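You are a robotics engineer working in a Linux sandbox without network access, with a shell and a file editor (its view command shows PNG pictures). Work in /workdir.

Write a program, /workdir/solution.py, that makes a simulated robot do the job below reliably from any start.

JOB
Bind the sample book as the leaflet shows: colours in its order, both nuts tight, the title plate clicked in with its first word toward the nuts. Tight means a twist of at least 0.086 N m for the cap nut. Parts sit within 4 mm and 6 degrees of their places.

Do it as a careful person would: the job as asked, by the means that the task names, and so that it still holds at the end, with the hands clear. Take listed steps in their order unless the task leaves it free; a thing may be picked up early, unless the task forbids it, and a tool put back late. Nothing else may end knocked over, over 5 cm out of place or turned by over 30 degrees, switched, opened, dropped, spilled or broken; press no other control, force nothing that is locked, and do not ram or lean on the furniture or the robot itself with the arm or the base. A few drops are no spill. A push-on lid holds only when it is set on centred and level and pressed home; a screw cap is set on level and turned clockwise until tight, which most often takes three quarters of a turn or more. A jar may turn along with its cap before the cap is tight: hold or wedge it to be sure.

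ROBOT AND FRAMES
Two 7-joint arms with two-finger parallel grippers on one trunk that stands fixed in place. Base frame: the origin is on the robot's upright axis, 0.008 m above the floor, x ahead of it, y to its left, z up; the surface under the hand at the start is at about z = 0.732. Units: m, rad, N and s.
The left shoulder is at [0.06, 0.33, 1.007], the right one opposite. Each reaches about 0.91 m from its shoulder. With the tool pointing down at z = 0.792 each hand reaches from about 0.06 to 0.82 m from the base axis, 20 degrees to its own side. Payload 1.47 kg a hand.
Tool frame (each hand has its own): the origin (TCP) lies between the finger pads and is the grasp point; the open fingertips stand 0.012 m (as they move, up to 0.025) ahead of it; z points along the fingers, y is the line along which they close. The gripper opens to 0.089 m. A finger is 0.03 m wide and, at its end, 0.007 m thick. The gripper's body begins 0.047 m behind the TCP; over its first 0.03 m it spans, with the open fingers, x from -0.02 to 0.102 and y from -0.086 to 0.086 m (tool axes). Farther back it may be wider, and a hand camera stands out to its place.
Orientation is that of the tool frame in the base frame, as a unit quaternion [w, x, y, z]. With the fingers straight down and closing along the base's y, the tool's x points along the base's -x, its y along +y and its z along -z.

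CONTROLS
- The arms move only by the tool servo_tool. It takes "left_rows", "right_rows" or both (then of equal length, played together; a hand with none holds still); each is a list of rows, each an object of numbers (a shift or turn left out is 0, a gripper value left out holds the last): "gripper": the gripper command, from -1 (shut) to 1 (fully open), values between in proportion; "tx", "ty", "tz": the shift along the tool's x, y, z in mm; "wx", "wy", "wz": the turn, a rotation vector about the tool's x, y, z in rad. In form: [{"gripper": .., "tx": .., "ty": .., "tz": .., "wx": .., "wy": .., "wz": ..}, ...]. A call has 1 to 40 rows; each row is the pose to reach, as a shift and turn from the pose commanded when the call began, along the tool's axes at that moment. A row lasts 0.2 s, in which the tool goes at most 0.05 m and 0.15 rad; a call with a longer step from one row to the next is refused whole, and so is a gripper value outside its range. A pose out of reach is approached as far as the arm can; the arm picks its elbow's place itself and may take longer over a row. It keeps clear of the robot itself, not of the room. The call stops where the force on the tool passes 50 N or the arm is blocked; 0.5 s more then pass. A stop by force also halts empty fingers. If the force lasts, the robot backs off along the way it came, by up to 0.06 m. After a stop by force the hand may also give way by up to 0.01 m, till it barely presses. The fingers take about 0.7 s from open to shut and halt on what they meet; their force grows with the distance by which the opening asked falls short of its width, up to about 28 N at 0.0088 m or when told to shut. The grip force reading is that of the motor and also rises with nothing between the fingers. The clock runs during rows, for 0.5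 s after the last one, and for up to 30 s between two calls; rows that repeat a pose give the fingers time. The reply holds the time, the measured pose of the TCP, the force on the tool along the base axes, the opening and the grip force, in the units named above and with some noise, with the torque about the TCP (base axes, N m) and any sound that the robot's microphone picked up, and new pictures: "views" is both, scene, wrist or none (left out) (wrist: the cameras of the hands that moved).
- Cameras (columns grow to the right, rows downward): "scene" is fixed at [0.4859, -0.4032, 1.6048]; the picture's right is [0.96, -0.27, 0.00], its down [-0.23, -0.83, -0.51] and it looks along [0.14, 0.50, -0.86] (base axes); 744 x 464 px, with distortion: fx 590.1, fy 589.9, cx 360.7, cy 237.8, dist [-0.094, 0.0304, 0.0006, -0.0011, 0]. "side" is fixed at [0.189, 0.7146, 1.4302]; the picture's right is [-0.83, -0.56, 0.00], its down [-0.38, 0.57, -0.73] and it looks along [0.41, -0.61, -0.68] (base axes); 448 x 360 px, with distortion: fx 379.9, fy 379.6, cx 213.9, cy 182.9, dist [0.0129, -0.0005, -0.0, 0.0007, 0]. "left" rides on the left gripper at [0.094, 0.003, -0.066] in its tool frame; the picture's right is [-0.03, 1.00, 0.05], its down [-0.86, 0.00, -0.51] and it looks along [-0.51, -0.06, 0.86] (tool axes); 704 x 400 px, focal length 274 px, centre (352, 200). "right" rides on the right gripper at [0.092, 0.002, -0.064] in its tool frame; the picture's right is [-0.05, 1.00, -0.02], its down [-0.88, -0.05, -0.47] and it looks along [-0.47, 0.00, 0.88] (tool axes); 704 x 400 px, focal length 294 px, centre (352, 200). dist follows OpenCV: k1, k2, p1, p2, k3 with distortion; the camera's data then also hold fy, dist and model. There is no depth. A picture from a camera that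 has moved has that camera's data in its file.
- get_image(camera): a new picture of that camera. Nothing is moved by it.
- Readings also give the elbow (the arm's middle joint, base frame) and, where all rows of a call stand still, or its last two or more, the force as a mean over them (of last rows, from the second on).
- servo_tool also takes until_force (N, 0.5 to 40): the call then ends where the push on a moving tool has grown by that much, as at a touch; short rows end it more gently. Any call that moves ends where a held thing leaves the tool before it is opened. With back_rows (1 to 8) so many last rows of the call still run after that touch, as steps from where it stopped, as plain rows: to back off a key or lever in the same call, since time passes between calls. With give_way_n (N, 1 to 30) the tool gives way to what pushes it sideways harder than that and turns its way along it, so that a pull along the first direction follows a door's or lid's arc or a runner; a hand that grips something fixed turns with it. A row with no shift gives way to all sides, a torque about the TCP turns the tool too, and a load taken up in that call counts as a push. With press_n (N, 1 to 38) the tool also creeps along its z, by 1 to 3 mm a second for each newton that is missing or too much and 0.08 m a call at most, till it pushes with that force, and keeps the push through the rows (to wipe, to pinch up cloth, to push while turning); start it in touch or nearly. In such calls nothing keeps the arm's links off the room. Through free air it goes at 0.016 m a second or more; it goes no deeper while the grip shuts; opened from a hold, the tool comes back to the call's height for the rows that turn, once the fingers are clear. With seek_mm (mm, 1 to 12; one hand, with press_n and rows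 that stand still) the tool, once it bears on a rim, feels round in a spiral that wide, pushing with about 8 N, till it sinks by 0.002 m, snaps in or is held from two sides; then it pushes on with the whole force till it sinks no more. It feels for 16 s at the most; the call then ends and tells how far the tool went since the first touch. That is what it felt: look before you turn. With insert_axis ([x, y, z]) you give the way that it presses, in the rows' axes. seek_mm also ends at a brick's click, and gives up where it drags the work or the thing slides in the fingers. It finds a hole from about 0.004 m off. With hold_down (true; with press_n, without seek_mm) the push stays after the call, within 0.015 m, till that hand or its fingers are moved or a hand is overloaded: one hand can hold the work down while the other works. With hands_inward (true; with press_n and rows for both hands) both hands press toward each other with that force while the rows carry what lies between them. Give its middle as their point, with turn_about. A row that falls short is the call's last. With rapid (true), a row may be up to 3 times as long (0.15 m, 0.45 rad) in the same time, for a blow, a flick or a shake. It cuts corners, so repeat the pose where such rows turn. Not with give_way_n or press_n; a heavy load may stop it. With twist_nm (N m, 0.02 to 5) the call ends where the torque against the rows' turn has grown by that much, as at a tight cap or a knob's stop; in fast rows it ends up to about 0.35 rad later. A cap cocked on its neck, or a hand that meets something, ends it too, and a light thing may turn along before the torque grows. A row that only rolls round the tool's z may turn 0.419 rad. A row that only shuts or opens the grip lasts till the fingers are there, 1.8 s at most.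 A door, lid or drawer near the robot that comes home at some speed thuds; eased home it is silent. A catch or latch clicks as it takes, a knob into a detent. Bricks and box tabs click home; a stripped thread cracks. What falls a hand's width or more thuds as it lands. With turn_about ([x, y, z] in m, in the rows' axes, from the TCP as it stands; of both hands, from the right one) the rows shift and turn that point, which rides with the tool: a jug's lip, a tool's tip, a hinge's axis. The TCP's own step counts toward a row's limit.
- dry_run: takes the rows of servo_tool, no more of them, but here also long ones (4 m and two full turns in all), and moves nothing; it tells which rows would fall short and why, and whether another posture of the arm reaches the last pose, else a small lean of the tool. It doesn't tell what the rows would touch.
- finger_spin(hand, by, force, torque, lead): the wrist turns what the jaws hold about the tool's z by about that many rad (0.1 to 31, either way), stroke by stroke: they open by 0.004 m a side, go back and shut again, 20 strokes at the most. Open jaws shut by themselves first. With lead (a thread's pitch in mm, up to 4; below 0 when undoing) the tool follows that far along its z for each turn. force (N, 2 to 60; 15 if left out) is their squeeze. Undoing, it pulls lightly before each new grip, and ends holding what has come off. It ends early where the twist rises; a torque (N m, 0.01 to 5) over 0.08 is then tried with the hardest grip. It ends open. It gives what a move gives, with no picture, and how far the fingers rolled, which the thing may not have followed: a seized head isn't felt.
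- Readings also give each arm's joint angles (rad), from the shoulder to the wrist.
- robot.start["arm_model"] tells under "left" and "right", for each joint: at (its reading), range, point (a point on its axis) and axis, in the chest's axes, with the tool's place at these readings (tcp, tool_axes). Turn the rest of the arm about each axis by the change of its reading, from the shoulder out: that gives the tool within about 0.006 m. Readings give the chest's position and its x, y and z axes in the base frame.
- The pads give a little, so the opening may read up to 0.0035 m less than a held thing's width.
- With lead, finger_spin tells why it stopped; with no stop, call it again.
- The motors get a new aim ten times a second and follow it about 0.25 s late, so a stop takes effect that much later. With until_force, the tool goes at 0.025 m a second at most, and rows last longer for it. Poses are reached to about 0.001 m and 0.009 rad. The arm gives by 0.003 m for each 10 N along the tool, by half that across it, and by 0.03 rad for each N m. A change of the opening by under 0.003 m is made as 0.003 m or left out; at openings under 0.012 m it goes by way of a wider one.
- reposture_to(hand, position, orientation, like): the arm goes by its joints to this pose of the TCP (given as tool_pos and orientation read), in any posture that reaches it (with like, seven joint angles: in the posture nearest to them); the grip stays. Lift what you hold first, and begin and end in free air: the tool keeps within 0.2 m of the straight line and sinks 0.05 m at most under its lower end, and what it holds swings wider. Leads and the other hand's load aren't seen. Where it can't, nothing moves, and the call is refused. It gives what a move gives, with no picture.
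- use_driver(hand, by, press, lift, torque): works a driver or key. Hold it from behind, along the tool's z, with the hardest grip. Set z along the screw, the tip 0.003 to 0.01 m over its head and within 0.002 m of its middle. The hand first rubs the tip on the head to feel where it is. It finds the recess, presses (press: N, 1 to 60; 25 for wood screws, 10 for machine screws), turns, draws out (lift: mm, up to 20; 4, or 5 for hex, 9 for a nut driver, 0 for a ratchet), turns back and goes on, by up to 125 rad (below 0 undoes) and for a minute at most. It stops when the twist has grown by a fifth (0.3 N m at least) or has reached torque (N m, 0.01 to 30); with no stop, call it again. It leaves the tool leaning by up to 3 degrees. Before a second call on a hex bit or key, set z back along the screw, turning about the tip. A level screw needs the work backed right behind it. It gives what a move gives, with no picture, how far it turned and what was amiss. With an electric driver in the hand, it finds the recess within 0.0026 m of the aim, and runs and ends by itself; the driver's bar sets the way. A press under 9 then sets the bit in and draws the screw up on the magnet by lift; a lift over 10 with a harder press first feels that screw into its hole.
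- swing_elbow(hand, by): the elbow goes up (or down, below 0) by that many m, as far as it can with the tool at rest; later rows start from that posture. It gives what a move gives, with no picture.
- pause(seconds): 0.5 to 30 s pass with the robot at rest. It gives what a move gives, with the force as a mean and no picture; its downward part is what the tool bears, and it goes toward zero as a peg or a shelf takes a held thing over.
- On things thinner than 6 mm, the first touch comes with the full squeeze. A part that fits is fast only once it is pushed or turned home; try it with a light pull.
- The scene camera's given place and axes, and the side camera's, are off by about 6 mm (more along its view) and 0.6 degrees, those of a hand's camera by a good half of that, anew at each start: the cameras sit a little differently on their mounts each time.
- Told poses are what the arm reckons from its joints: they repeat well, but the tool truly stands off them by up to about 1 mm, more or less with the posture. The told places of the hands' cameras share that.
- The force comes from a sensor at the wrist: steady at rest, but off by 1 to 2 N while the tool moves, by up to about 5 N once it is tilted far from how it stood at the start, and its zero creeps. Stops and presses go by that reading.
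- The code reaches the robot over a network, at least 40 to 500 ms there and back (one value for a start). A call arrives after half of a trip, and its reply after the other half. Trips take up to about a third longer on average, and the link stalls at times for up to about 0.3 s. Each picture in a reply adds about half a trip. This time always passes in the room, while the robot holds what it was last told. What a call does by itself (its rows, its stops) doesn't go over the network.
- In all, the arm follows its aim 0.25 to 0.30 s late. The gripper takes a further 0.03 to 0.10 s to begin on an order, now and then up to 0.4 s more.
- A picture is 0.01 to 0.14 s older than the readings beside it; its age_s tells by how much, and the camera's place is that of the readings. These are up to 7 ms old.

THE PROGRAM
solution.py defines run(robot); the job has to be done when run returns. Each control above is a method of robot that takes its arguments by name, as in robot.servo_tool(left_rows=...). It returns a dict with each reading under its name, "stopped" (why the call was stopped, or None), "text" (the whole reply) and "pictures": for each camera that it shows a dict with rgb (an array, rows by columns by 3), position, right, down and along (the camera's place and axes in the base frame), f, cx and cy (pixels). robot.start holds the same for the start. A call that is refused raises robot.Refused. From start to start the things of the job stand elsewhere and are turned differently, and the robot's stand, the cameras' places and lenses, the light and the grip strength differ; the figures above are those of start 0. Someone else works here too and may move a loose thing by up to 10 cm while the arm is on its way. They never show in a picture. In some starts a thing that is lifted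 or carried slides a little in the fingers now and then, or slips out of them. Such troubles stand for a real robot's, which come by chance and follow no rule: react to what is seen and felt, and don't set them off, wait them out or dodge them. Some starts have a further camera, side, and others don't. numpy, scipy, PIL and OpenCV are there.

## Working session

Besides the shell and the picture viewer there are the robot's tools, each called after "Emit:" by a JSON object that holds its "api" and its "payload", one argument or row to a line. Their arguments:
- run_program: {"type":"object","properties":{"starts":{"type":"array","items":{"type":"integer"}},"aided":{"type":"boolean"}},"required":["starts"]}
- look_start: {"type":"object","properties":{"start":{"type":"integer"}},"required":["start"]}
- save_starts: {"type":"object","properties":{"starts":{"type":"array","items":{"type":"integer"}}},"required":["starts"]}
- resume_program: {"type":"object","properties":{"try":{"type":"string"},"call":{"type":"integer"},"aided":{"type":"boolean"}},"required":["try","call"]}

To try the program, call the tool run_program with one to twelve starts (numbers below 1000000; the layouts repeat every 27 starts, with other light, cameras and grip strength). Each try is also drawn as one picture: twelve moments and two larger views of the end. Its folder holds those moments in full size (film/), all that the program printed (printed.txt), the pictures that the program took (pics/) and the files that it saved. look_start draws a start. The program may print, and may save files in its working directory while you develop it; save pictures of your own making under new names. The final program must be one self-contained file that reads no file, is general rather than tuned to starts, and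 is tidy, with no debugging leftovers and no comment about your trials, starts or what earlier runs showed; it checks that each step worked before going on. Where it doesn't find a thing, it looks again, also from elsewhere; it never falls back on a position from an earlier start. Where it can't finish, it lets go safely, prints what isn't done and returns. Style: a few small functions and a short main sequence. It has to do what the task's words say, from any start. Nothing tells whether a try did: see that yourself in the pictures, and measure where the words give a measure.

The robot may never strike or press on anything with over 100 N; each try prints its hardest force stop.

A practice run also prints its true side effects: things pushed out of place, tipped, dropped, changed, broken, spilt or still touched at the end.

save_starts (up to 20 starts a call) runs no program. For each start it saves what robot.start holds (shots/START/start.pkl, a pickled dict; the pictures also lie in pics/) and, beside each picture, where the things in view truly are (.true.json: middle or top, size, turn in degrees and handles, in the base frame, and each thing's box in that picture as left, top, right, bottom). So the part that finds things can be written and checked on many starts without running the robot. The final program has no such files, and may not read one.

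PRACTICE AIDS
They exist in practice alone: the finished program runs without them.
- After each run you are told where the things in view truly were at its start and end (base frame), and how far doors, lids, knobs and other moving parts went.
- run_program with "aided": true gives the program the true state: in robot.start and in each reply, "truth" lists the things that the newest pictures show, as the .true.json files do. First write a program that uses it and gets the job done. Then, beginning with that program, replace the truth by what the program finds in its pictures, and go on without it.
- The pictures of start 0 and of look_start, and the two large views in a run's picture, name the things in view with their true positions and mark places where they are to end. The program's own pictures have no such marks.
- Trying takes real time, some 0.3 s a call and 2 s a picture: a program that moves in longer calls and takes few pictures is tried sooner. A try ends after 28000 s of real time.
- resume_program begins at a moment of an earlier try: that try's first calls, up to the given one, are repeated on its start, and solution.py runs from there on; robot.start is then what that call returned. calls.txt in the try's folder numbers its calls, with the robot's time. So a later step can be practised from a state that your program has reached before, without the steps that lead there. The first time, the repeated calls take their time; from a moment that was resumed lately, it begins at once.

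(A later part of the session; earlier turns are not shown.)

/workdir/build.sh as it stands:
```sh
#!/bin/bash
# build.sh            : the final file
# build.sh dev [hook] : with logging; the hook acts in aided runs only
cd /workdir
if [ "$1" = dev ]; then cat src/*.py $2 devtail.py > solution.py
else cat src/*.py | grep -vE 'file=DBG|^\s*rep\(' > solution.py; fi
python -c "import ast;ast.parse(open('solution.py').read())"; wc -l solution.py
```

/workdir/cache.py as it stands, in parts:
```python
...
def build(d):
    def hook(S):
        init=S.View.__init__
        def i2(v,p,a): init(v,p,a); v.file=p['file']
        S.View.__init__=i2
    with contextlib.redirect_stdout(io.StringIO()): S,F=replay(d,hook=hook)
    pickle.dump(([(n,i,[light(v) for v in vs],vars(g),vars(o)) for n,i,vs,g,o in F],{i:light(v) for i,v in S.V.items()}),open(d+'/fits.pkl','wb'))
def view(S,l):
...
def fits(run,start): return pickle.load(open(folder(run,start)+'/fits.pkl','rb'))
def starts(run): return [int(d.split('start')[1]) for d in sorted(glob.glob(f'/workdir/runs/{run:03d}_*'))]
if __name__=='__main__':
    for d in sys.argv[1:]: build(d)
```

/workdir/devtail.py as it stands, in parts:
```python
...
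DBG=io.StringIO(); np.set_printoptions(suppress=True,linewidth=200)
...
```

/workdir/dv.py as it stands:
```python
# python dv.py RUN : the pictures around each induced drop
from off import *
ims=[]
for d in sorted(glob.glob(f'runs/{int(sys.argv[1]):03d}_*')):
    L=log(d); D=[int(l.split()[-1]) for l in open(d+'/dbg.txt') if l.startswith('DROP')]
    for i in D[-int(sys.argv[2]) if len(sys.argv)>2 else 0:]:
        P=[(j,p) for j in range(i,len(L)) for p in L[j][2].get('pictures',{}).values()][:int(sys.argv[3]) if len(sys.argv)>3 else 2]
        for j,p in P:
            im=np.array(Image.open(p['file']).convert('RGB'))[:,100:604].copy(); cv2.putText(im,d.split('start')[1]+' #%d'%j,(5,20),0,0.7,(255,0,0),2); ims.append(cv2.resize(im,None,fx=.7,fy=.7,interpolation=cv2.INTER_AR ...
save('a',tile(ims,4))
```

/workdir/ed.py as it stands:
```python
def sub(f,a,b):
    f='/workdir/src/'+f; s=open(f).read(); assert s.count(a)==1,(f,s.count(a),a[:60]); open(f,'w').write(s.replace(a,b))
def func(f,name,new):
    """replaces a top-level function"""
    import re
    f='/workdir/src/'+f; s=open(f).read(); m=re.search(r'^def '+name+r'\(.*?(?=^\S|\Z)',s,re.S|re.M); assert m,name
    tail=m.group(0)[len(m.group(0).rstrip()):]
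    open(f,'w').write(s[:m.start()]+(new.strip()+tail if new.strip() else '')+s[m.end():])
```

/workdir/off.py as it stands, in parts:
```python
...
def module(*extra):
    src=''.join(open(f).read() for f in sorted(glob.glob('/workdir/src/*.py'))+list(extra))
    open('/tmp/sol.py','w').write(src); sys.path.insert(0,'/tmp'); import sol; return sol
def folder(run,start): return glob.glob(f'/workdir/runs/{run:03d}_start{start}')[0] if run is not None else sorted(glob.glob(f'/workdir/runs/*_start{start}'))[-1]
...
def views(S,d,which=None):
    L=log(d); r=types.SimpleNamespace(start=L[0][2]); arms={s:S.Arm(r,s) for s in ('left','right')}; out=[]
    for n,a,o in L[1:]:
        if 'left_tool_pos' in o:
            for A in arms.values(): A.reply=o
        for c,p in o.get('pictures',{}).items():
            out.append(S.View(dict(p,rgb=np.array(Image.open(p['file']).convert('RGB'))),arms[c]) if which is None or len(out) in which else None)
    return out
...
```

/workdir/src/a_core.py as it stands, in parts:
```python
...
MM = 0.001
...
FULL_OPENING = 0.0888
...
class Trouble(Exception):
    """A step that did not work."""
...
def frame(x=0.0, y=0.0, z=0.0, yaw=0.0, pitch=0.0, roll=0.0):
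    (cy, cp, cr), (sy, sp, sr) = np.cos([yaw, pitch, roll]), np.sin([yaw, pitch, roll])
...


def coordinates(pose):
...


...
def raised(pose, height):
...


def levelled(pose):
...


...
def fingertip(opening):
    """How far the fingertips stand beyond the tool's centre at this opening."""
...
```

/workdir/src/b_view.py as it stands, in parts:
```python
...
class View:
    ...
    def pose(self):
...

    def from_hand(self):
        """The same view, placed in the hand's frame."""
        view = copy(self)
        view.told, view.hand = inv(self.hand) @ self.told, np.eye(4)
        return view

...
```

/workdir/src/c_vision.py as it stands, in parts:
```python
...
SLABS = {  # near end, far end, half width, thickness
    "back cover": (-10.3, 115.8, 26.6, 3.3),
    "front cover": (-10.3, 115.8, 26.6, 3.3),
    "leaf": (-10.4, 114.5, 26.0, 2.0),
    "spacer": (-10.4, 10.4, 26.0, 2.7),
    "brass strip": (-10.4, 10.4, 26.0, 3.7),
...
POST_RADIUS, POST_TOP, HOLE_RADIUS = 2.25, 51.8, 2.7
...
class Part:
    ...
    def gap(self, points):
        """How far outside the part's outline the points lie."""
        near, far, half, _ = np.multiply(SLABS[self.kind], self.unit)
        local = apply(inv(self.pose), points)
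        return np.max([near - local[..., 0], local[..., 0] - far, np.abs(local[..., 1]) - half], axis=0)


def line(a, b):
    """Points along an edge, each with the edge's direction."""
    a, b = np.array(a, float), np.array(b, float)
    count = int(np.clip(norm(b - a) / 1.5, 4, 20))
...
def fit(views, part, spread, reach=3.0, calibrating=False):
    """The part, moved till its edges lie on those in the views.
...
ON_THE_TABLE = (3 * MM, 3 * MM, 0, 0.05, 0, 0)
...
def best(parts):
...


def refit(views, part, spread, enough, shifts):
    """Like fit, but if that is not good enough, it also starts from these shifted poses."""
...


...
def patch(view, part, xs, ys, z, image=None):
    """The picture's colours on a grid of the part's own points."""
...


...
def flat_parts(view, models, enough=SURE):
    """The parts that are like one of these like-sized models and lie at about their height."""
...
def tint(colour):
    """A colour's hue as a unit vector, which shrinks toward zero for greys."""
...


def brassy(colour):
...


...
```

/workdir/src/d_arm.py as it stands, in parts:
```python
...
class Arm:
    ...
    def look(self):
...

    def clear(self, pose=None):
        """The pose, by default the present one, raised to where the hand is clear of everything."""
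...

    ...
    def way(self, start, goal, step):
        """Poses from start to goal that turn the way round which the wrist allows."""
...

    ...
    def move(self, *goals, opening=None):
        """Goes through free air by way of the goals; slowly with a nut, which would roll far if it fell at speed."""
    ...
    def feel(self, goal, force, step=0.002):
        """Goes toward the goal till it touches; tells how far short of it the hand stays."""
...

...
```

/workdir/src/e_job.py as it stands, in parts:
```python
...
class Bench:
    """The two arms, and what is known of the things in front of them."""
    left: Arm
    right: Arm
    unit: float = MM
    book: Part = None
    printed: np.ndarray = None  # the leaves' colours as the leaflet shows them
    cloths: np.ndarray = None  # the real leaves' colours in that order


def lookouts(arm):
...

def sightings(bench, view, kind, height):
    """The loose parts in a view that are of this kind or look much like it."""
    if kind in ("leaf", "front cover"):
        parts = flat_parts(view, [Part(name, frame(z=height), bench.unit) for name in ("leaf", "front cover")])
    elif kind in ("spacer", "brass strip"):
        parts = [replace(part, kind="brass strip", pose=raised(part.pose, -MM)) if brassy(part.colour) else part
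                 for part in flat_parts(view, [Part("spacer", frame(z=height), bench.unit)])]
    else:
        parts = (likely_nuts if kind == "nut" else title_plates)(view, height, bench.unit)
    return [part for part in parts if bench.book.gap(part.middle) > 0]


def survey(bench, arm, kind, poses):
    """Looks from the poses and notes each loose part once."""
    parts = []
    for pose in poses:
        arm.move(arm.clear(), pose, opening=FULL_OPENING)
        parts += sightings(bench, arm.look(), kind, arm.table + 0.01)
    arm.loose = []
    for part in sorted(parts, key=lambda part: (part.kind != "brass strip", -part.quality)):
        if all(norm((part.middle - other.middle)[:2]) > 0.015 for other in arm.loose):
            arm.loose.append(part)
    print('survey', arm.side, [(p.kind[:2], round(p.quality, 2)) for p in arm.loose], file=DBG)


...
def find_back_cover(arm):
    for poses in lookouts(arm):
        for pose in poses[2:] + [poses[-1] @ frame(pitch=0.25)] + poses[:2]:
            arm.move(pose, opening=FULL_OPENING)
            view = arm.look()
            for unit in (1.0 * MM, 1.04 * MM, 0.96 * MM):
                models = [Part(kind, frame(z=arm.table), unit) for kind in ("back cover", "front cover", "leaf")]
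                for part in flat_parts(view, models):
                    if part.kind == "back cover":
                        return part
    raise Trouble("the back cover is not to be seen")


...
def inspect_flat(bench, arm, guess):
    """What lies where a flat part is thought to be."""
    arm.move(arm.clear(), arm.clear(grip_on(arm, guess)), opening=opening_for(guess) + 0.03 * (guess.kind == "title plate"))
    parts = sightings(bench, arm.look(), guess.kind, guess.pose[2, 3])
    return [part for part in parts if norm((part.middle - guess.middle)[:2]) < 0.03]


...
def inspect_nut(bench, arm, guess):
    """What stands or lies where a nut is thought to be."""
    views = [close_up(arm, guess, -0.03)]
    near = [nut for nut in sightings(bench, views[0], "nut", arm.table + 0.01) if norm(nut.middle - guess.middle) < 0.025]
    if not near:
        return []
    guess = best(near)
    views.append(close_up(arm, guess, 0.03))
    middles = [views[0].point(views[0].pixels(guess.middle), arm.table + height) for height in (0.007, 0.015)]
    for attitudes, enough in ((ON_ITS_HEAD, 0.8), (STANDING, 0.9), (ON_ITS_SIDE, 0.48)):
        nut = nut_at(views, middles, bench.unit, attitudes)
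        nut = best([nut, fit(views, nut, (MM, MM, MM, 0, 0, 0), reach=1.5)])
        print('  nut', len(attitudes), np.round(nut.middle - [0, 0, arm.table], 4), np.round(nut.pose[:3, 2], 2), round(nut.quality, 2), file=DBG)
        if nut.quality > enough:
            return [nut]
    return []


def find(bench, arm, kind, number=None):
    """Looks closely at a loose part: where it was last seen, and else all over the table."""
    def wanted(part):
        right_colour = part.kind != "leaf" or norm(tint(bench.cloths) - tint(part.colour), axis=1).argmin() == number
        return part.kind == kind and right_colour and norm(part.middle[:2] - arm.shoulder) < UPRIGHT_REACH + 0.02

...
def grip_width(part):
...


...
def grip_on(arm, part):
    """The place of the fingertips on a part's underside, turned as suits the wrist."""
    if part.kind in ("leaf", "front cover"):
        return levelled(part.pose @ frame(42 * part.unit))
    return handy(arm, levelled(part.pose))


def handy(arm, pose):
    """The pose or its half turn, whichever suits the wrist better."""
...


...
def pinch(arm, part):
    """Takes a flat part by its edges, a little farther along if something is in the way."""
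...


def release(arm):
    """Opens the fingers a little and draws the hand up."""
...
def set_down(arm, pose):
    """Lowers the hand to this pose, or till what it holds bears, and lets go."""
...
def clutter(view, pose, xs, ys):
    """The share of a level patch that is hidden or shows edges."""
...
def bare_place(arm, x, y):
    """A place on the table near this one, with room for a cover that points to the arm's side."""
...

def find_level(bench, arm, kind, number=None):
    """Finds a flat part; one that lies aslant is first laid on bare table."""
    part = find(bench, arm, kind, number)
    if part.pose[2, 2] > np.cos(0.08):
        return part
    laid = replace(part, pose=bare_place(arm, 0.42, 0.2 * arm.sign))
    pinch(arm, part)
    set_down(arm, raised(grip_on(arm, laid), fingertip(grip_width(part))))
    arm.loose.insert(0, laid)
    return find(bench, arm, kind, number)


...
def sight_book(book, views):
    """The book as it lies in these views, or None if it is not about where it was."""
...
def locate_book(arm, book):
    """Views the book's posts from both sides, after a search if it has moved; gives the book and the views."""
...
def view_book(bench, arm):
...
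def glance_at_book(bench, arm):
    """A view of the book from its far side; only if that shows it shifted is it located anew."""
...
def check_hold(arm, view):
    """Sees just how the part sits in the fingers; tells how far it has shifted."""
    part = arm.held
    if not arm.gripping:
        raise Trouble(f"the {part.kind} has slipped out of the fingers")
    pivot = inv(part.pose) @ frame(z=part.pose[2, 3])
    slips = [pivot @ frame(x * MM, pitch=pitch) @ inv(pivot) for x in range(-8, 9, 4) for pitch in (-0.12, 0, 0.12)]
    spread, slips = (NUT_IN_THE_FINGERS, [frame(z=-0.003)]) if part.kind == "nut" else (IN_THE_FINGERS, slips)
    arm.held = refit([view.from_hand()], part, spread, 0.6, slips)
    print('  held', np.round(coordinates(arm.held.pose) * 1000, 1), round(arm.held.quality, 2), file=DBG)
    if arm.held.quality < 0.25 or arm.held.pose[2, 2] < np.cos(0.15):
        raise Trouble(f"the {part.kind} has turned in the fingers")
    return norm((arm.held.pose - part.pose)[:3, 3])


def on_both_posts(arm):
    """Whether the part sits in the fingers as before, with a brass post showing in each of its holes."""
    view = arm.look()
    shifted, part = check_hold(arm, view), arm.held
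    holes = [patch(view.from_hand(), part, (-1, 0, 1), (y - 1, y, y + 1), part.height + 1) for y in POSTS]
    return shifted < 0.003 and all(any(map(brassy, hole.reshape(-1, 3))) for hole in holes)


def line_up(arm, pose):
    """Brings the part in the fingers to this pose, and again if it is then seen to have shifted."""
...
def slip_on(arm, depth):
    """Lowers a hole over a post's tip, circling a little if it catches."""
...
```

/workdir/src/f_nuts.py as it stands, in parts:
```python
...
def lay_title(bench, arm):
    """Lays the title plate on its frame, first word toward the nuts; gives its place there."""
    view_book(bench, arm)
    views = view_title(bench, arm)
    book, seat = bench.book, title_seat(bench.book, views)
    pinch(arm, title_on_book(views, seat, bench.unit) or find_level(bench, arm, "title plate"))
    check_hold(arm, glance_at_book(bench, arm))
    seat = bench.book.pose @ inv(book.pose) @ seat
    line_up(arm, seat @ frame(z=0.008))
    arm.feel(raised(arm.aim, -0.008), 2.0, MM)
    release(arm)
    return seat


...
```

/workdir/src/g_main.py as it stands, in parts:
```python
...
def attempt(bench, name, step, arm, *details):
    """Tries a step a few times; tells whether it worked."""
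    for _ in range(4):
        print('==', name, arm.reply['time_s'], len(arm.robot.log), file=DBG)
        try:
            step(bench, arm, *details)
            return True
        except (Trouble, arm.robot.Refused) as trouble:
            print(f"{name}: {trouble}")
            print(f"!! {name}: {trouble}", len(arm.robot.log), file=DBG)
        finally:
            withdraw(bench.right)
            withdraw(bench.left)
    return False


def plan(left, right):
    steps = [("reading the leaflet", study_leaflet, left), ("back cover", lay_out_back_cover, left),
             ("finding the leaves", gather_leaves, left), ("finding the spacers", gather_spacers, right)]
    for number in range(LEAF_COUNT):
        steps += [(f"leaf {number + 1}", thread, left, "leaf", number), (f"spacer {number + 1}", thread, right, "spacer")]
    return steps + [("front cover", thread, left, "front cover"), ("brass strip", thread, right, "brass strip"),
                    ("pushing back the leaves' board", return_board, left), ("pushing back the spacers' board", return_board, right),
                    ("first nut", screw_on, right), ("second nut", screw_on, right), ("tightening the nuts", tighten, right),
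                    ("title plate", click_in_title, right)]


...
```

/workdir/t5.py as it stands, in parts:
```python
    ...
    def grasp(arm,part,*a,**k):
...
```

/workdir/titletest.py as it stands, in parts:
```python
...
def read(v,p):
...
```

View /workdir/v/a.png

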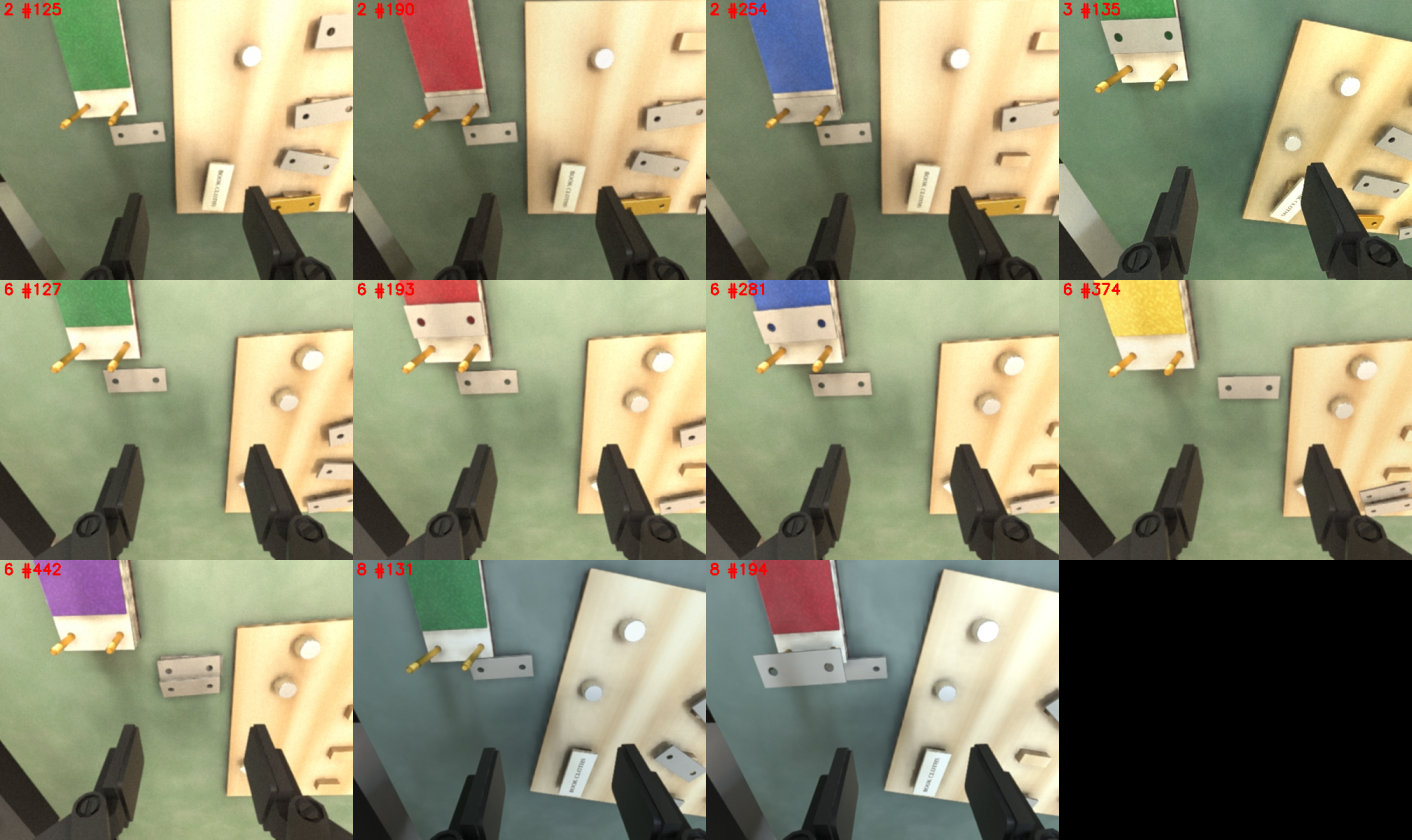

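```bash
cd /workdir && python - <<'E'
from ed import sub, func
sub('b_view.py','''    def from_hand(self):
        """The same view, placed in the hand's frame."""
        view = copy(self)
        view.told, view.hand = inv(self.hand) @ self.told, np.eye(4)
''','''    def within(self, pose):
        """The same view, placed in the frame of this pose."""
        view = copy(self)
        view.told, view.hand = inv(pose) @ self.told, inv(pose) @ self.hand
''')
sub('e_job.py','refit([view.from_hand()]','refit([view.within(view.hand)]')
sub('e_job.py','patch(view.from_hand(),','patch(view.within(view.hand),')
func('e_job.py','sightings','''
def sightings(view, kind, height, unit):
    """The parts in a view that are of this kind or look much like it."""
    if kind in ("leaf", "front cover"):
        return flat_parts(view, [Part(name, frame(z=height), unit) for name in ("leaf", "front cover")])
    if kind in ("spacer", "brass strip"):
        return [replace(part, kind="brass strip", pose=raised(part.pose, -MM)) if brassy(part.colour) else part
                for part in flat_parts(view, [Part("spacer", frame(z=height), unit)])]
    return (likely_nuts if kind == "nut" else title_plates)(view, height, unit)


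def loose_parts(bench, view, kind, height):
    return [part for part in sightings(view, kind, height, bench.unit) if bench.book.gap(part.middle) > 0]


def matches(bench, part, kind, number):
    """Whether the part is of this kind and, if a leaf, of the colour with this number."""
    right_colour = part.kind != "leaf" or norm(tint(bench.cloths) - tint(part.colour), axis=1).argmin() == number
    return part.kind == kind and right_colour
''')
sub('e_job.py','parts += sightings(bench,','parts += loose_parts(bench,')
sub('e_job.py','parts = sightings(bench,','parts = loose_parts(bench,')
sub('e_job.py','in sightings(bench, views[0]','in loose_parts(bench, views[0]')
sub('e_job.py','''        right_colour = part.kind != "leaf" or norm(tint(bench.cloths) - tint(part.colour), axis=1).argmin() == number
        return part.kind == kind and right_colour and norm''','''        return matches(bench, part, kind, number) and norm''')
func('e_job.py','find_level','''
def lay_aside(arm, part):
    """Lays a flat part on bare table."""
    laid = replace(part, pose=bare_place(arm, 0.42, 0.2 * arm.sign))
    pinch(arm, part)
    set_down(arm, raised(grip_on(arm, laid), fingertip(grip_width(part))))
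    arm.loose.insert(0, laid)


def find_level(bench, arm, kind, number=None):
    """Finds a flat part; one that lies aslant is first laid on bare table."""
    part = find(bench, arm, kind, number)
    if part.pose[2, 2] > np.cos(0.08):
        return part
    lay_aside(arm, part)
    return find(bench, arm, kind, number)
''')
func('a_core.py','levelled','''
def unrolled(pose):
    return frame(*coordinates(pose)[:5])
''')
sub('e_job.py','return levelled(part.pose @','return unrolled(part.pose @')
sub('e_job.py','handy(arm, levelled(part.pose))','handy(arm, unrolled(part.pose))')
func('e_job.py','thread','''
def thread(bench, arm, kind, number):
    """Fetches a part and lowers it over both posts onto the book."""
    view_book(bench, arm)
    part = find_level(bench, arm, kind, number)
    if arm is bench.right:
        part.pose = grip_on(arm, part) @ frame(yaw=np.pi)
    pinch(arm, part)
    check_hold(arm, glance_at_book(bench, arm))
    book = bench.book
    line_up(arm, raised(book.pose, POST_TOP * book.unit + 0.003))
    if not (slip_on(arm, 0.011) and on_both_posts(arm)):
        raise Trouble(f"the {kind} did not go over the posts")
    drop = (arm.pose @ arm.held.pose - book.pose)[2, 3] - book.height * book.unit - 0.0035
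    short = arm.feel(raised(arm.aim, -max(drop, 0)), 4.0, 0.004)
    print('  thread', kind, round(short, 4), arm.reply[arm.side + '_force'], arm.reply['time_s'], file=DBG)
    if short > 0.004:
        raise Trouble(f"the {kind} sticks on the posts")
    release(arm)


def fallen_on_book(bench, arm, kind, number):
    """The part if it lies on the book, right beside it or propped on the posts; else None."""
    book, length = bench.book, SLABS[kind][1]
    arm.move(arm.clear(), handy(arm, book.pose @ frame(0.03, 0, 0.15)), opening=FULL_OPENING)
    view = arm.look()
    slope = np.arcsin((POST_TOP - book.height) / length) if length > POST_TOP else 0.0
    planes = raised(book.pose, book.height * book.unit), book.pose @ frame(z=POST_TOP * book.unit, pitch=slope)
    parts = [replace(part, pose=plane @ part.pose)
             for plane in planes for part in sightings(view.within(plane), kind, 0.0, book.unit)]
    print('  fallen', [(p.kind, np.round(coordinates(inv(planes[0]) @ p.pose) * 1000).tolist(), round(p.quality, 2)) for p in parts if book.gap(p.middle) < 0.04], file=DBG)
    parts = [part for part in parts if matches(bench, part, kind, number) and book.gap(part.middle) < 0.04]
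    return best(parts) if parts else None


def add_layer(bench, arm, kind, number=None):
    """Threads the next part; after a mishap it may lie on the book, or have slid down the posts by itself."""
    fallen = fallen_on_book(bench, arm, kind, number) if bench.retrying else None
    seat = Part(kind, raised(bench.book.pose, bench.book.height * bench.unit), bench.unit)
    if not (fallen and fallen.coincides(seat)):
        if fallen:
            lay_aside(arm, fallen)
        thread(bench, arm, kind, number)
    book = replace(bench.book, layers=(*bench.book.layers, kind))
    bench.book = sight_book(book, [arm.look()]) or locate_book(arm, book)[0]
''')
sub('e_job.py','''    cloths: np.ndarray = None  # the real leaves' colours in that order
''','''    cloths: np.ndarray = None  # the real leaves' colours in that order
    retrying: bool = False  # whether the present step has gone wrong before
''')
sub('c_vision.py','''np.abs(local[..., 1]) - half], axis=0)
''','''np.abs(local[..., 1]) - half], axis=0)

    def coincides(self, other):
        x, y, z, yaw, pitch, roll = coordinates(inv(other.pose) @ self.pose)
        return np.hypot(x, y) < 0.004 and abs(z) < 0.008 and norm([np.sin(yaw), pitch, roll]) < 0.08
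''')
sub('g_main.py','''    for _ in range(4):
        print('==\'''','''    for turn in range(4):
        bench.retrying = turn > 0
        print('==\'''')
s=open('src/g_main.py').read().replace(', thread, ',', add_layer, '); open('src/g_main.py','w').write(s)
E
ls runs/040_*/fits.pkl | wc -l; cat > fb.py <<'E'
from cache import *
import io
from multiprocessing import Pool
S=module(); S.DBG=io.StringIO()
def one(s):
    F,V=fits(40,s); out=[]; seen=set()
    for n,i,vs,g,o in F[::-1]:
        if g['kind']=='back cover' and g['layers'] and g['layers'][-1] in('leaf','spacer') and vs[0]['side']=='right' and (len(g['layers'])) not in seen:
            seen.add(len(g['layers'])); book=S.Part(**o); has=book.layers[-1]=='spacer'
            if has: book.layers=book.layers[:-1]
            seat=S.Part('spacer',S.raised(book.pose,book.height*book.unit),book.unit)
            for l in vs:
                v=view(S,l); P=[S.replace(p,pose=seat.pose@p.pose) for p in S.flat_parts(v.within(seat.pose),[S.Part('spacer',np.eye(4),book.unit)],0.3)]
                P=[p for p in P if book.gap(p.middle)<0.04]; p=S.best(P) if P else None
                q=S.fit([v],seat,(.0005,.0005,.0005,.01,0,0),2).quality
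                out.append((has,round(float(p.quality),2) if p else 0,bool(p and p.coincides(seat)),round(float(q),2)))
    return s,out
if __name__=='__main__':
    for s,out in Pool(4).map(one,[s for s in starts(40) if os.path.exists(folder(40,s)+'/fits.pkl') and s!=117]):
        for h in (True,False): print(s,h,' '.join('%d%s/%d'%(100*a,'*' if c else '',100*q) for hh,a,c,q in out if hh==h))
E
nproc; time python fb.py
```

```text
12
2
110 True 78*/78 72*/72 64*/66 73*/73 73*/73 73*/73 73*/73
110 False 38*/56 69*/55 54*/49 63*/56 64*/60 68*/60 59*/55 63*/57 64*/59 66*/56 35*/59 63*/60 0/60 66*/60
111 True 78*/78 70*/70 70*/70 75*/75 75*/74 71*/71 73*/73
111 False 73*/67 70*/67 69*/62 67*/71 69*/65 0/49 66*/59 66*/64 68*/63 0/60 52*/57 32*/54 70*/65 67*/64
112 True 75*/75 70*/68 71*/70 71*/70 74*/74 73*/73 75*/75
112 False 35/33 63*/57 55*/30 64*/62 56*/28 32*/57 31/54 32*/56 0/28 0/59 0/30 62*/60 0/34 32*/56
113 True 77*/77 69*/69 69*/69 74*/74 74*/74 72*/71 73*/73
113 False 68*/59 76*/72 66*/53 74*/69 36/63 66*/61 35/50 67*/64 34*/57 68*/63 39/56 69*/65 68*/61 72*/69
114 True 72*/72 70*/70 69*/69 75*/75 75*/75 74*/74 75*/75
114 False 71*/68 71*/71 65*/56 73*/66 67*/62 64*/59 64*/60 67*/64 66*/61 69*/66 35/63 67*/66 0/64 64*/60
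115 True 75*/74 70*/70 67*/67 73*/72 73*/73 70*/70 71*/71
115 False 64*/60 66*/66 59*/52 64*/63 37*/60 0/56 52*/56 60*/57 30/53 67*/65 0/56 38*/61 38/56 62*/64
116 True 76*/76 69*/68 70*/70 73*/73 73*/73 71*/71 73*/72
116 False 63*/61 59*/60 68*/63 69*/68 61*/59 64*/62 61*/56 65*/65 61*/54 66*/63 36/59 63*/61 36/56 64*/61
118 True 77*/77 70*/70 73*/73 72*/72 76*/76 72*/72 74*/74
118 False 68*/66 73*/69 67*/61 73*/69 37*/64 68*/61 65*/42 68*/63 66*/56 71*/66 67*/64 70*/69 66*/57 70*/67
119 True 77*/76 72*/72 69*/69 75*/74 75*/75 71*/71 73*/73
119 False 37/62 68*/62 64*/55 65*/64 67*/61 62*/56 60*/56 65*/60 0/56 0/61 34/56 34*/56 0/57 0/59
120 True 80*/80 72*/72 72*/73 71*/71 76*/75 74*/74 77*/77
120 False 35/51 69*/61 35/52 68*/55 65*/48 34*/59 33/45 67*/65 0/46 70*/68 33/54 67*/62 0/53 66*/60
133 True 78*/78 71*/71 72*/72 72*/72 73*/73 73*/73 72*/72
133 False 35*/40 73*/43 36/60 65*/40 64*/55 65*/41 65*/47 63*/47 37*/63 65*/38 40/56 68*/56 67*/57 0/54
real	1m47.047s
user	3m22.453s
sys	0m4.591s
```

```bash
cd /workdir && cat > fb.py <<'E'
from cache import *
import io
from multiprocessing import Pool
S=module(); S.DBG=io.StringIO()
def one(s):
    F,V=fits(40,s); out=[]; seen=set(); cl=[]
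    for n,i,vs,g,o in F[::-1]:
        if g['kind']!='back cover' or i<70 or len(g['layers'])>15: continue
        key=(len(g['layers']),len(vs))
        if key in seen: continue
        seen.add(key); book=S.Part(**o); W=[view(S,l) for l in vs]
        if len(vs)==2:
            nxt='leaf' if vs[0]['side']=='left' else 'spacer'
            q=[S.fit(W,S.replace(book,layers=L),S.ON_THE_TABLE,2).quality for L in (book.layers[:-1],book.layers,(*book.layers,nxt))]
            out.append((vs[0]['side'][0],q[1]-q[0],q[1]-q[2]))
        if vs[0]['side']=='right' and book.layers and book.layers[-1] in('leaf','spacer'):
            has=book.layers[-1]=='spacer'; u=book.unit
            cl.append((has,S.clutter(W[0],S.raised(book.pose,(book.height+2.7*(not has))*u),(8.5*u,11.6*u),(-.011,.011))))
    return s,out,cl
if __name__=='__main__':
    for s,out,cl in Pool(2).map(one,[s for s in starts(40) if s!=117]):
        print(s,' '.join('%s%d/%d'%(h,100*a,100*b) for h,a,b in out[::-1]), '| has %.2f not %.2f'%(min(c for h,c in cl if h),max(c for h,c in cl if not h)))
E
time python fb.py
```

```text
110 l0/11 r15/3 l6/3 r17/5 l5/5 r16/6 l11/3 r24/4 l9/1 r25/3 l13/4 r33/3 l6/1 r10/17 l20/4 r27/9 | has 0.75 not 0.38
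111 l0/15 r12/7 l14/0 r10/6 l6/4 r17/3 l8/5 r8/13 l19/-1 r10/11 l16/4 r11/9 l20/6 r8/12 l14/6 r25/3 | has 0.81 not 0.97
112 l0/8 r17/13 l9/4 r7/21 l21/2 r14/15 l17/2 r22/11 l11/0 r7/32 l14/11 r15/34 l16/8 r13/24 l23/3 r34/16 | has 0.81 not 0.00
113 l0/8 r8/4 l7/2 r6/9 l17/3 r14/4 l10/-2 r14/6 l23/1 r11/3 l16/0 r11/11 l14/1 r11/5 l16/-1 r23/4 | has 0.67 not 0.83
114 l0/17 r4/5 l1/-1 r7/2 l16/6 r10/7 l9/7 r7/8 l11/9 r18/3 l10/9 r21/4 l18/6 r8/3 l21/8 r25/5 | has 0.77 not 0.52
115 l0/7 r3/6 l11/4 r4/7 l13/4 r4/7 l16/3 r6/7 l8/7 r10/8 l15/1 r9/8 l10/2 r9/5 l9/4 r28/1 | has 0.94 not 0.00
116 l0/12 r8/7 l9/4 r4/10 l10/5 r3/11 l3/4 r5/8 l11/4 r10/2 l10/3 r11/9 l6/5 r19/7 l13/5 r21/7 | has 0.73 not 0.34
118 l0/12 r35/5 l8/6 r16/4 l4/4 r23/5 l31/-2 r13/11 l20/1 r24/0 l4/0 r24/5 l13/2 r21/4 l10/2 r28/10 | has 0.61 not 0.65
119 l0/12 r7/3 l7/5 r5/5 l21/2 r6/5 l9/10 r14/3 l2/4 r8/5 l19/3 r9/7 l8/0 r13/4 l11/4 r28/-2 | has 0.82 not 0.22
120 l0/8 r7/7 l11/0 r5/10 l11/0 r9/5 l23/-2 r6/12 l16/-5 r5/12 l12/-1 r9/10 l13/-3 r17/9 l23/2 r19/1 | has 0.89 not 0.61
133 l0/6 r8/7 l8/6 r11/9 l20/1 r12/15 l11/3 r19/7 l12/5 r22/6 l13/3 r11/12 l7/5 r13/17 l29/6 r22/9 | has 0.85 not 0.69
real	0m18.171s
user	0m31.793s
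sys	0m1.233s
```

```bash
cd /workdir && python - <<'E'
from ed import sub, func
func('e_job.py','pinch','''
def pinch(arm, part, depth=0.0035):
    """Takes a flat part by its edges, a little farther along if something is in the way."""
    grasp(arm, part, *[grip_on(arm, part) @ frame(x, 0, -depth) for x in (0.0, 0.012, -0.012)])
''')
sub('f_nuts.py','find_level(bench, arm, "title plate"))','find_level(bench, arm, "title plate"), depth=0.002)')
sub('e_job.py','def lay_aside(arm, part):','def lay_aside(arm, part, **grip):')
sub('e_job.py','''    pinch(arm, part)
    set_down(''','''    pinch(arm, part, **grip)
    set_down(''')
sub('e_job.py','''    view_book(bench, arm)
    part = find_level(bench, arm, kind, number)''','''    part = find_level(bench, arm, kind, number)''')
func('e_job.py','fallen_on_book','''
def clear_book(bench, arm, kind, number):
    """Lays the part aside if it has fallen on the book, right beside it or across the tips of the posts."""
    book, length = bench.book, SLABS[kind][1]
    arm.move(arm.clear(), handy(arm, book.pose @ frame(0.03, 0, 0.15)), opening=FULL_OPENING)
    view, top = arm.look(), raised(book.pose, book.height * book.unit)
    slope = np.arcsin((POST_TOP - book.height) / length) if length > POST_TOP else 0.0
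    parts = [replace(part, pose=plane @ part.pose)
             for plane in (top, book.pose @ frame(z=POST_TOP * book.unit, pitch=slope))
             for part in sightings(view.within(plane), kind, 0.0, book.unit) if matches(bench, part, kind, number)]
    print('  fallen', [(p.kind, np.round(coordinates(inv(top) @ p.pose) * 1000).tolist(), round(p.quality, 2)) for p in parts if book.gap(p.middle) < 0.04], file=DBG)
    parts = [part for part in parts if book.gap(part.middle) < 0.04 and norm((part.pose - top)[:3, 3]) > 0.008]
    if parts:
        lay_aside(arm, best(parts), depth=0.5 * MM)
''')
func('e_job.py','add_layer','''
def add_layer(bench, arm, kind, number=None):
    """Threads the next part, unless it was lost before and has slid down the posts by itself."""
    if bench.retrying:
        clear_book(bench, arm, kind, number)
    views = view_book(bench, arm)
    if not (bench.retrying and fit(views, bench.book.topped(kind), ON_THE_TABLE).quality > bench.book.quality + 0.06):
        thread(bench, arm, kind, number)
    book = bench.book.topped(kind)
    bench.book = sight_book(book, [arm.look()]) or locate_book(arm, book)[0]
''')
sub('c_vision.py','''    def coincides(self, other):
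        x, y, z, yaw, pitch, roll = coordinates(inv(other.pose) @ self.pose)
        return np.hypot(x, y) < 0.004 and abs(z) < 0.008 and norm([np.sin(yaw), pitch, roll]) < 0.08
''','''    def topped(self, kind):
        return replace(self, layers=(*self.layers, kind))
''')
E
sed -i "s/^SEED=.*/SEED=0; KINDS=('spacer','leaf'); ROWS=(8,22); STEPS=12/" t5.py && ./build.sh dev t5.py
```

```text
1418 solution.py
```

Emit:
{"api": "run_program", "payload": {
  "starts": [2,3,6,8],
  "aided": true
}}

```text
start 2: the program ran to its end; ended at 461 s after 226 calls; force stops 0; side effects: book spine board was pushed out of place; book leaf green was dropped, not set down; picture: runs/047_start2/film.png
truly, at the start (base frame, m): back cover middle [0.567, 0.151, 0.76], turned 98.0 degrees; green sample leaf middle [0.577, 0.502, 0.753], turned 89.0 degrees; spacer middle [0.668, 0.023, 0.752], turned 89.0 degrees; red sample leaf middle [0.515, 0.348, 0.753], turned 97.0 degrees; spacer middle [0.663, -0.038, 0.752], turned 96.0 degrees; blue sample leaf middle [0.75, 0.373, 0.753], turned 97.0 degrees; spacer middle [0.659, -0.088, 0.752], turned 75.0 degrees; yellow sample leaf middle [0.503, 0.498, 0.753], turned 80.0 degrees; spacer middle [0.737, -0.143, 0.752], turned -85.0 degrees; purple sample leaf middle [0.592, 0.359, 0.753], turned -83.0 degrees; spacer middle [0.756, 0.01, 0.752], turned -107.0 degrees; orange sample leaf middle [0.65, 0.509, 0.753], turned -96.0 degrees; spacer middle [0.753, -0.038, 0.752], turned -91.0 degrees; black sample leaf middle [0.729, 0.521, 0.753], turned 91.0 degrees; spacer middle [0.745, -0.084, 0.752], turned -76.0 degrees; front cover middle [0.667, 0.365, 0.753], turned 97.0 degrees
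truly, at the end (base frame, m): back cover middle [0.391, 0.032, 0.76], turned 90.0 degrees; green sample leaf middle [0.469, 0.061, 0.744], turned 90.0 degrees; spacer middle [0.582, 0.022, 0.752], turned 89.0 degrees; red sample leaf middle [0.515, 0.348, 0.753], turned 97.0 degrees; spacer middle [0.577, -0.038, 0.752], turned 96.0 degrees; blue sample leaf middle [0.75, 0.373, 0.753], turned 97.0 degrees; spacer middle [0.573, -0.089, 0.752], turned 75.0 degrees; yellow sample leaf middle [0.503, 0.498, 0.753], turned 80.0 degrees; spacer middle [0.651, -0.144, 0.752], turned -85.0 degrees; purple sample leaf middle [0.592, 0.359, 0.753], turned -83.0 degrees; spacer middle [0.669, 0.01, 0.752], turned -107.0 degrees; orange sample leaf middle [0.65, 0.509, 0.753], turned -96.0 degrees; spacer middle [0.667, -0.038, 0.752], turned -92.0 degrees; black sample leaf middle [0.729, 0.521, 0.753], turned 91.0 degrees; spacer middle [0.659, -0.084, 0.752], turned -76.0 degrees; front cover middle [0.667, 0.365, 0.753], turned 97.0 degrees
leaf 1: dropped
leaf 1: no leaf is to be seen
leaf 1: no leaf is to be seen
leaf 1: no leaf is to be seen
Not done: leaf 1, spacer 1, leaf 2, spacer 2, leaf 3, spacer 3, leaf 4, spacer 4

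start 3: the program ran to its end; ended at 287 s after 158 calls; force stops 0; side effects: none; picture: runs/047_start3/film.png
truly, at the start (base frame, m): back cover middle [0.661, 0.093, 0.757], turned 95.0 degrees; green sample leaf middle [0.625, 0.44, 0.75], turned 90.0 degrees; spacer middle [0.7, -0.046, 0.75], turned -86.0 degrees; red sample leaf middle [0.696, 0.448, 0.75], turned 91.0 degrees; spacer middle [0.682, -0.093, 0.75], turned 64.0 degrees; blue sample leaf middle [0.561, 0.29, 0.75], turned 95.0 degrees; spacer middle [0.676, -0.143, 0.75], turned 73.0 degrees; yellow sample leaf middle [0.71, 0.298, 0.75], turned 94.0 degrees; spacer middle [0.748, -0.217, 0.75], turned 108.0 degrees; purple sample leaf middle [0.638, 0.292, 0.75], turned 101.0 degrees; spacer middle [0.782, -0.065, 0.75], turned 89.0 degrees; orange sample leaf middle [0.547, 0.438, 0.75], turned 86.0 degrees; spacer middle [0.763, -0.112, 0.75], turned 109.0 degrees; black sample leaf middle [0.781, 0.307, 0.75], turned 99.0 degrees; spacer middle [0.755, -0.163, 0.75], turned -101.0 degrees; front cover middle [0.767, 0.452, 0.751], turned -87.0 degrees
truly, at the end (base frame, m): back cover middle [0.389, 0.035, 0.757], turned 90.0 degrees; green sample leaf middle [0.386, 0.04, 0.762], turned 93.0 degrees; spacer middle [0.624, -0.046, 0.75], turned -87.0 degrees; red sample leaf middle [0.676, 0.448, 0.75], turned 91.0 degrees; spacer middle [0.606, -0.092, 0.75], turned 63.0 degrees; blue sample leaf middle [0.541, 0.291, 0.75], turned 95.0 degrees; spacer middle [0.599, -0.142, 0.75], turned 72.0 degrees; yellow sample leaf middle [0.689, 0.298, 0.75], turned 94.0 degrees; spacer middle [0.67, -0.217, 0.75], turned 107.0 degrees; purple sample leaf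 middle [0.617, 0.293, 0.75], turned 101.0 degrees; spacer middle [0.706, -0.066, 0.75], turned 88.0 degrees; orange sample leaf middle [0.527, 0.438, 0.75], turned 86.0 degrees; spacer middle [0.686, -0.112, 0.75], turned 108.0 degrees; black sample leaf middle [0.76, 0.307, 0.75], turned 99.0 degrees; spacer middle [0.678, -0.164, 0.75], turned -102.0 degrees; front cover middle [0.747, 0.452, 0.751], turned -87.0 degrees
leaf 1: dropped
leaf 1: the book is not to be seen
leaf 1: the book is not to be seen
leaf 1: the book is not to be seen
Not done: leaf 1, spacer 1, leaf 2, spacer 2, leaf 3, spacer 3, leaf 4, spacer 4

start 6: the program ran to its end; ended at 269 s after 144 calls; force stops 0; side effects: book leaf green was dropped, not set down; picture: runs/047_start6/film.png
truly, at the start (base frame, m): back cover middle [0.614, 0.067, 0.774], turned 161.0 degrees; green sample leaf middle [0.488, 0.437, 0.766], turned 105.0 degrees; spacer middle [0.648, -0.037, 0.765], turned -89.0 degrees; red sample leaf middle [0.652, 0.294, 0.766], turned 99.0 degrees; spacer middle [0.645, -0.095, 0.765], turned 112.0 degrees; blue sample leaf middle [0.723, 0.304, 0.766], turned 96.0 degrees; spacer middle [0.653, -0.15, 0.765], turned -91.0 degrees; yellow sample leaf middle [0.704, 0.465, 0.766], turned 101.0 degrees; spacer middle [0.658, -0.203, 0.765], turned 111.0 degrees; purple sample leaf middle [0.561, 0.447, 0.766], turned 101.0 degrees; spacer middle [0.728, -0.038, 0.765], turned 105.0 degrees; orange sample leaf middle [0.633, 0.454, 0.766], turned 96.0 degrees; spacer middle [0.733, -0.206, 0.765], turned -92.0 degrees; black sample leaf middle [0.507, 0.278, 0.766], turned -86.0 degrees; spacer middle [0.736, -0.147, 0.765], turned 81.0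 degrees; front cover middle [0.578, 0.286, 0.767], turned -84.0 degrees
truly, at the end (base frame, m): back cover middle [0.39, 0.034, 0.774], turned 91.0 degrees; green sample leaf middle [0.449, 0.032, 0.75], turned 91.0 degrees; spacer middle [0.615, -0.036, 0.765], turned -89.0 degrees; red sample leaf middle [0.652, 0.294, 0.766], turned 99.0 degrees; spacer middle [0.611, -0.094, 0.765], turned 112.0 degrees; blue sample leaf middle [0.723, 0.304, 0.766], turned 96.0 degrees; spacer middle [0.619, -0.149, 0.765], turned -91.0 degrees; yellow sample leaf middle [0.704, 0.465, 0.766], turned 101.0 degrees; spacer middle [0.625, -0.203, 0.765], turned 111.0 degrees; purple sample leaf middle [0.561, 0.447, 0.766], turned 101.0 degrees; spacer middle [0.695, -0.037, 0.765], turned 105.0 degrees; orange sample leaf middle [0.633, 0.454, 0.766], turned 96.0 degrees; spacer middle [0.7, -0.206, 0.765], turned -92.0 degrees; black sample leaf middle [0.507, 0.278, 0.766], turned -86.0 degrees; spacer middle [0.703, -0.146, 0.765], turned 81.0 degrees; front cover middle [0.578, 0.286, 0.767], turned -84.0 degrees
leaf 1: dropped
leaf 1: the fingers met something beside the leaf
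leaf 1: the fingers met something beside the leaf
leaf 1: the fingers met something beside the leaf
Not done: leaf 1, spacer 1, leaf 2, spacer 2, leaf 3, spacer 3, leaf 4, spacer 4

start 8: the program ran to its end; ended at 445 s after 218 calls; force stops 0; side effects: book leaf board was pushed out of place; book spine board was pushed out of place; picture: runs/047_start8/film.png
truly, at the start (base frame, m): back cover middle [0.647, 0.144, 0.76], turned -49.0 degrees; green sample leaf middle [0.57, 0.317, 0.755], turned 83.0 degrees; spacer middle [0.743, -0.206, 0.753], turned -129.0 degrees; red sample leaf middle [0.649, 0.304, 0.755], turned 82.0 degrees; spacer middle [0.697, -0.026, 0.753], turned -112.0 degrees; blue sample leaf middle [0.725, 0.289, 0.755], turned 77.0 degrees; spacer middle [0.67, -0.138, 0.753], turned 52.0 degrees; yellow sample leaf middle [0.814, 0.276, 0.755], turned 85.0 degrees; spacer middle [0.66, -0.192, 0.753], turned -109.0 degrees; purple sample leaf middle [0.669, 0.461, 0.755], turned 76.0 degrees; spacer middle [0.785, -0.045, 0.753], turned 50.0 degrees; orange sample leaf middle [0.755, 0.449, 0.755], turned 78.0 degrees; spacer middle [0.687, -0.085, 0.753], turned 45.0 degrees; black sample leaf middle [0.832, 0.436, 0.755], turned 75.0 degrees; spacer middle [0.758, -0.152, 0.753], turned -70.0 degrees; front cover middle [0.588, 0.477, 0.755], turned -103.0 degrees
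truly, at the end (base frame, m): back cover middle [0.391, 0.032, 0.76], turned 90.0 degrees; green sample leaf middle [0.39, 0.031, 0.741], turned 90.0 degrees; spacer middle [0.656, -0.206, 0.753], turned -130.0 degrees; red sample leaf middle [0.572, 0.303, 0.755], turned 85.0 degrees; spacer middle [0.611, -0.025, 0.753], turned -113.0 degrees; blue sample leaf middle [0.649, 0.291, 0.755], turned 80.0 degrees; spacer middle [0.584, -0.136, 0.753], turned 51.0 degrees; yellow sample leaf middle [0.738, 0.282, 0.755], turned 88.0 degrees; spacer middle [0.574, -0.19, 0.753], turned -109.0 degrees; purple sample leaf middle [0.585, 0.46, 0.755], turned 79.0 degrees; spacer middle [0.699, -0.045, 0.753], turned 49.0 degrees; orange sample leaf middle [0.672, 0.452, 0.755], turned 81.0 degrees; spacer middle [0.601, -0.084, 0.753], turned 44.0 degrees; black sample leaf middle [0.749, 0.443, 0.755], turned 78.0 degrees; spacer middle [0.672, -0.152, 0.753], turned -71.0 degrees; front cover middle [0.503, 0.473, 0.755], turned -100.0 degrees
leaf 1: dropped
leaf 1: no leaf is to be seen
leaf 1: no leaf is to be seen
leaf 1: no leaf is to be seen
Not done: leaf 1, spacer 1, leaf 2, spacer 2, leaf 3, spacer 3, leaf 4, spacer 4
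```

```bash
cd /workdir; for s in 2 3 6 8; do echo "-- $s"; sed -n '/DROP/,$p' runs/047_start$s/dbg.txt | grep -v survey | tr -s ' ' | sed 's/np.float32//g' | cut -c1-170 | head -5; done; python dv.py 47 0 2
```

```text
-- 2
DROP leaf 13 [0.46 0.02 0.85 1.566] [('green sam', 0.469, 0.061, 0.744, 90)] 97
!! leaf 1: dropped 97
== leaf 1 189.5 98
 fallen []
 book 2 [ 390.1 -19.6 734.7 1566.4] 0.92
-- 3
DROP leaf 2 [0.389 0.024 0.805 1.573] [('green sam', 0.386, 0.04, 0.762, 93)] 107
!! leaf 1: dropped 107
== leaf 1 208.8 108
 fallen []
 book 2 [ 389.1 -18.2 731.4 1570.6] 0.36
-- 6
DROP leaf 0 [0.389 0.022 0.824 1.586] [('green sam', 0.449, 0.032, 0.75, 91)] 102
!! leaf 1: dropped 102
== leaf 1 183.5 103
 fallen [('leaf', [-1.0, -61.0, -5.0, 9.0, -0.0, 0.0], (0.97))]
!! leaf 1: the fingers met something beside the leaf 116
-- 8
DROP leaf 0 [0.39 0.02 0.807 1.577] [('green sam', 0.39, 0.031, 0.741, 90)] 107
!! leaf 1: dropped 107
== leaf 1 215.1 108
 fallen []
 book 2 [ 390.4 -20.8 734.8 1575.8] 0.85
```

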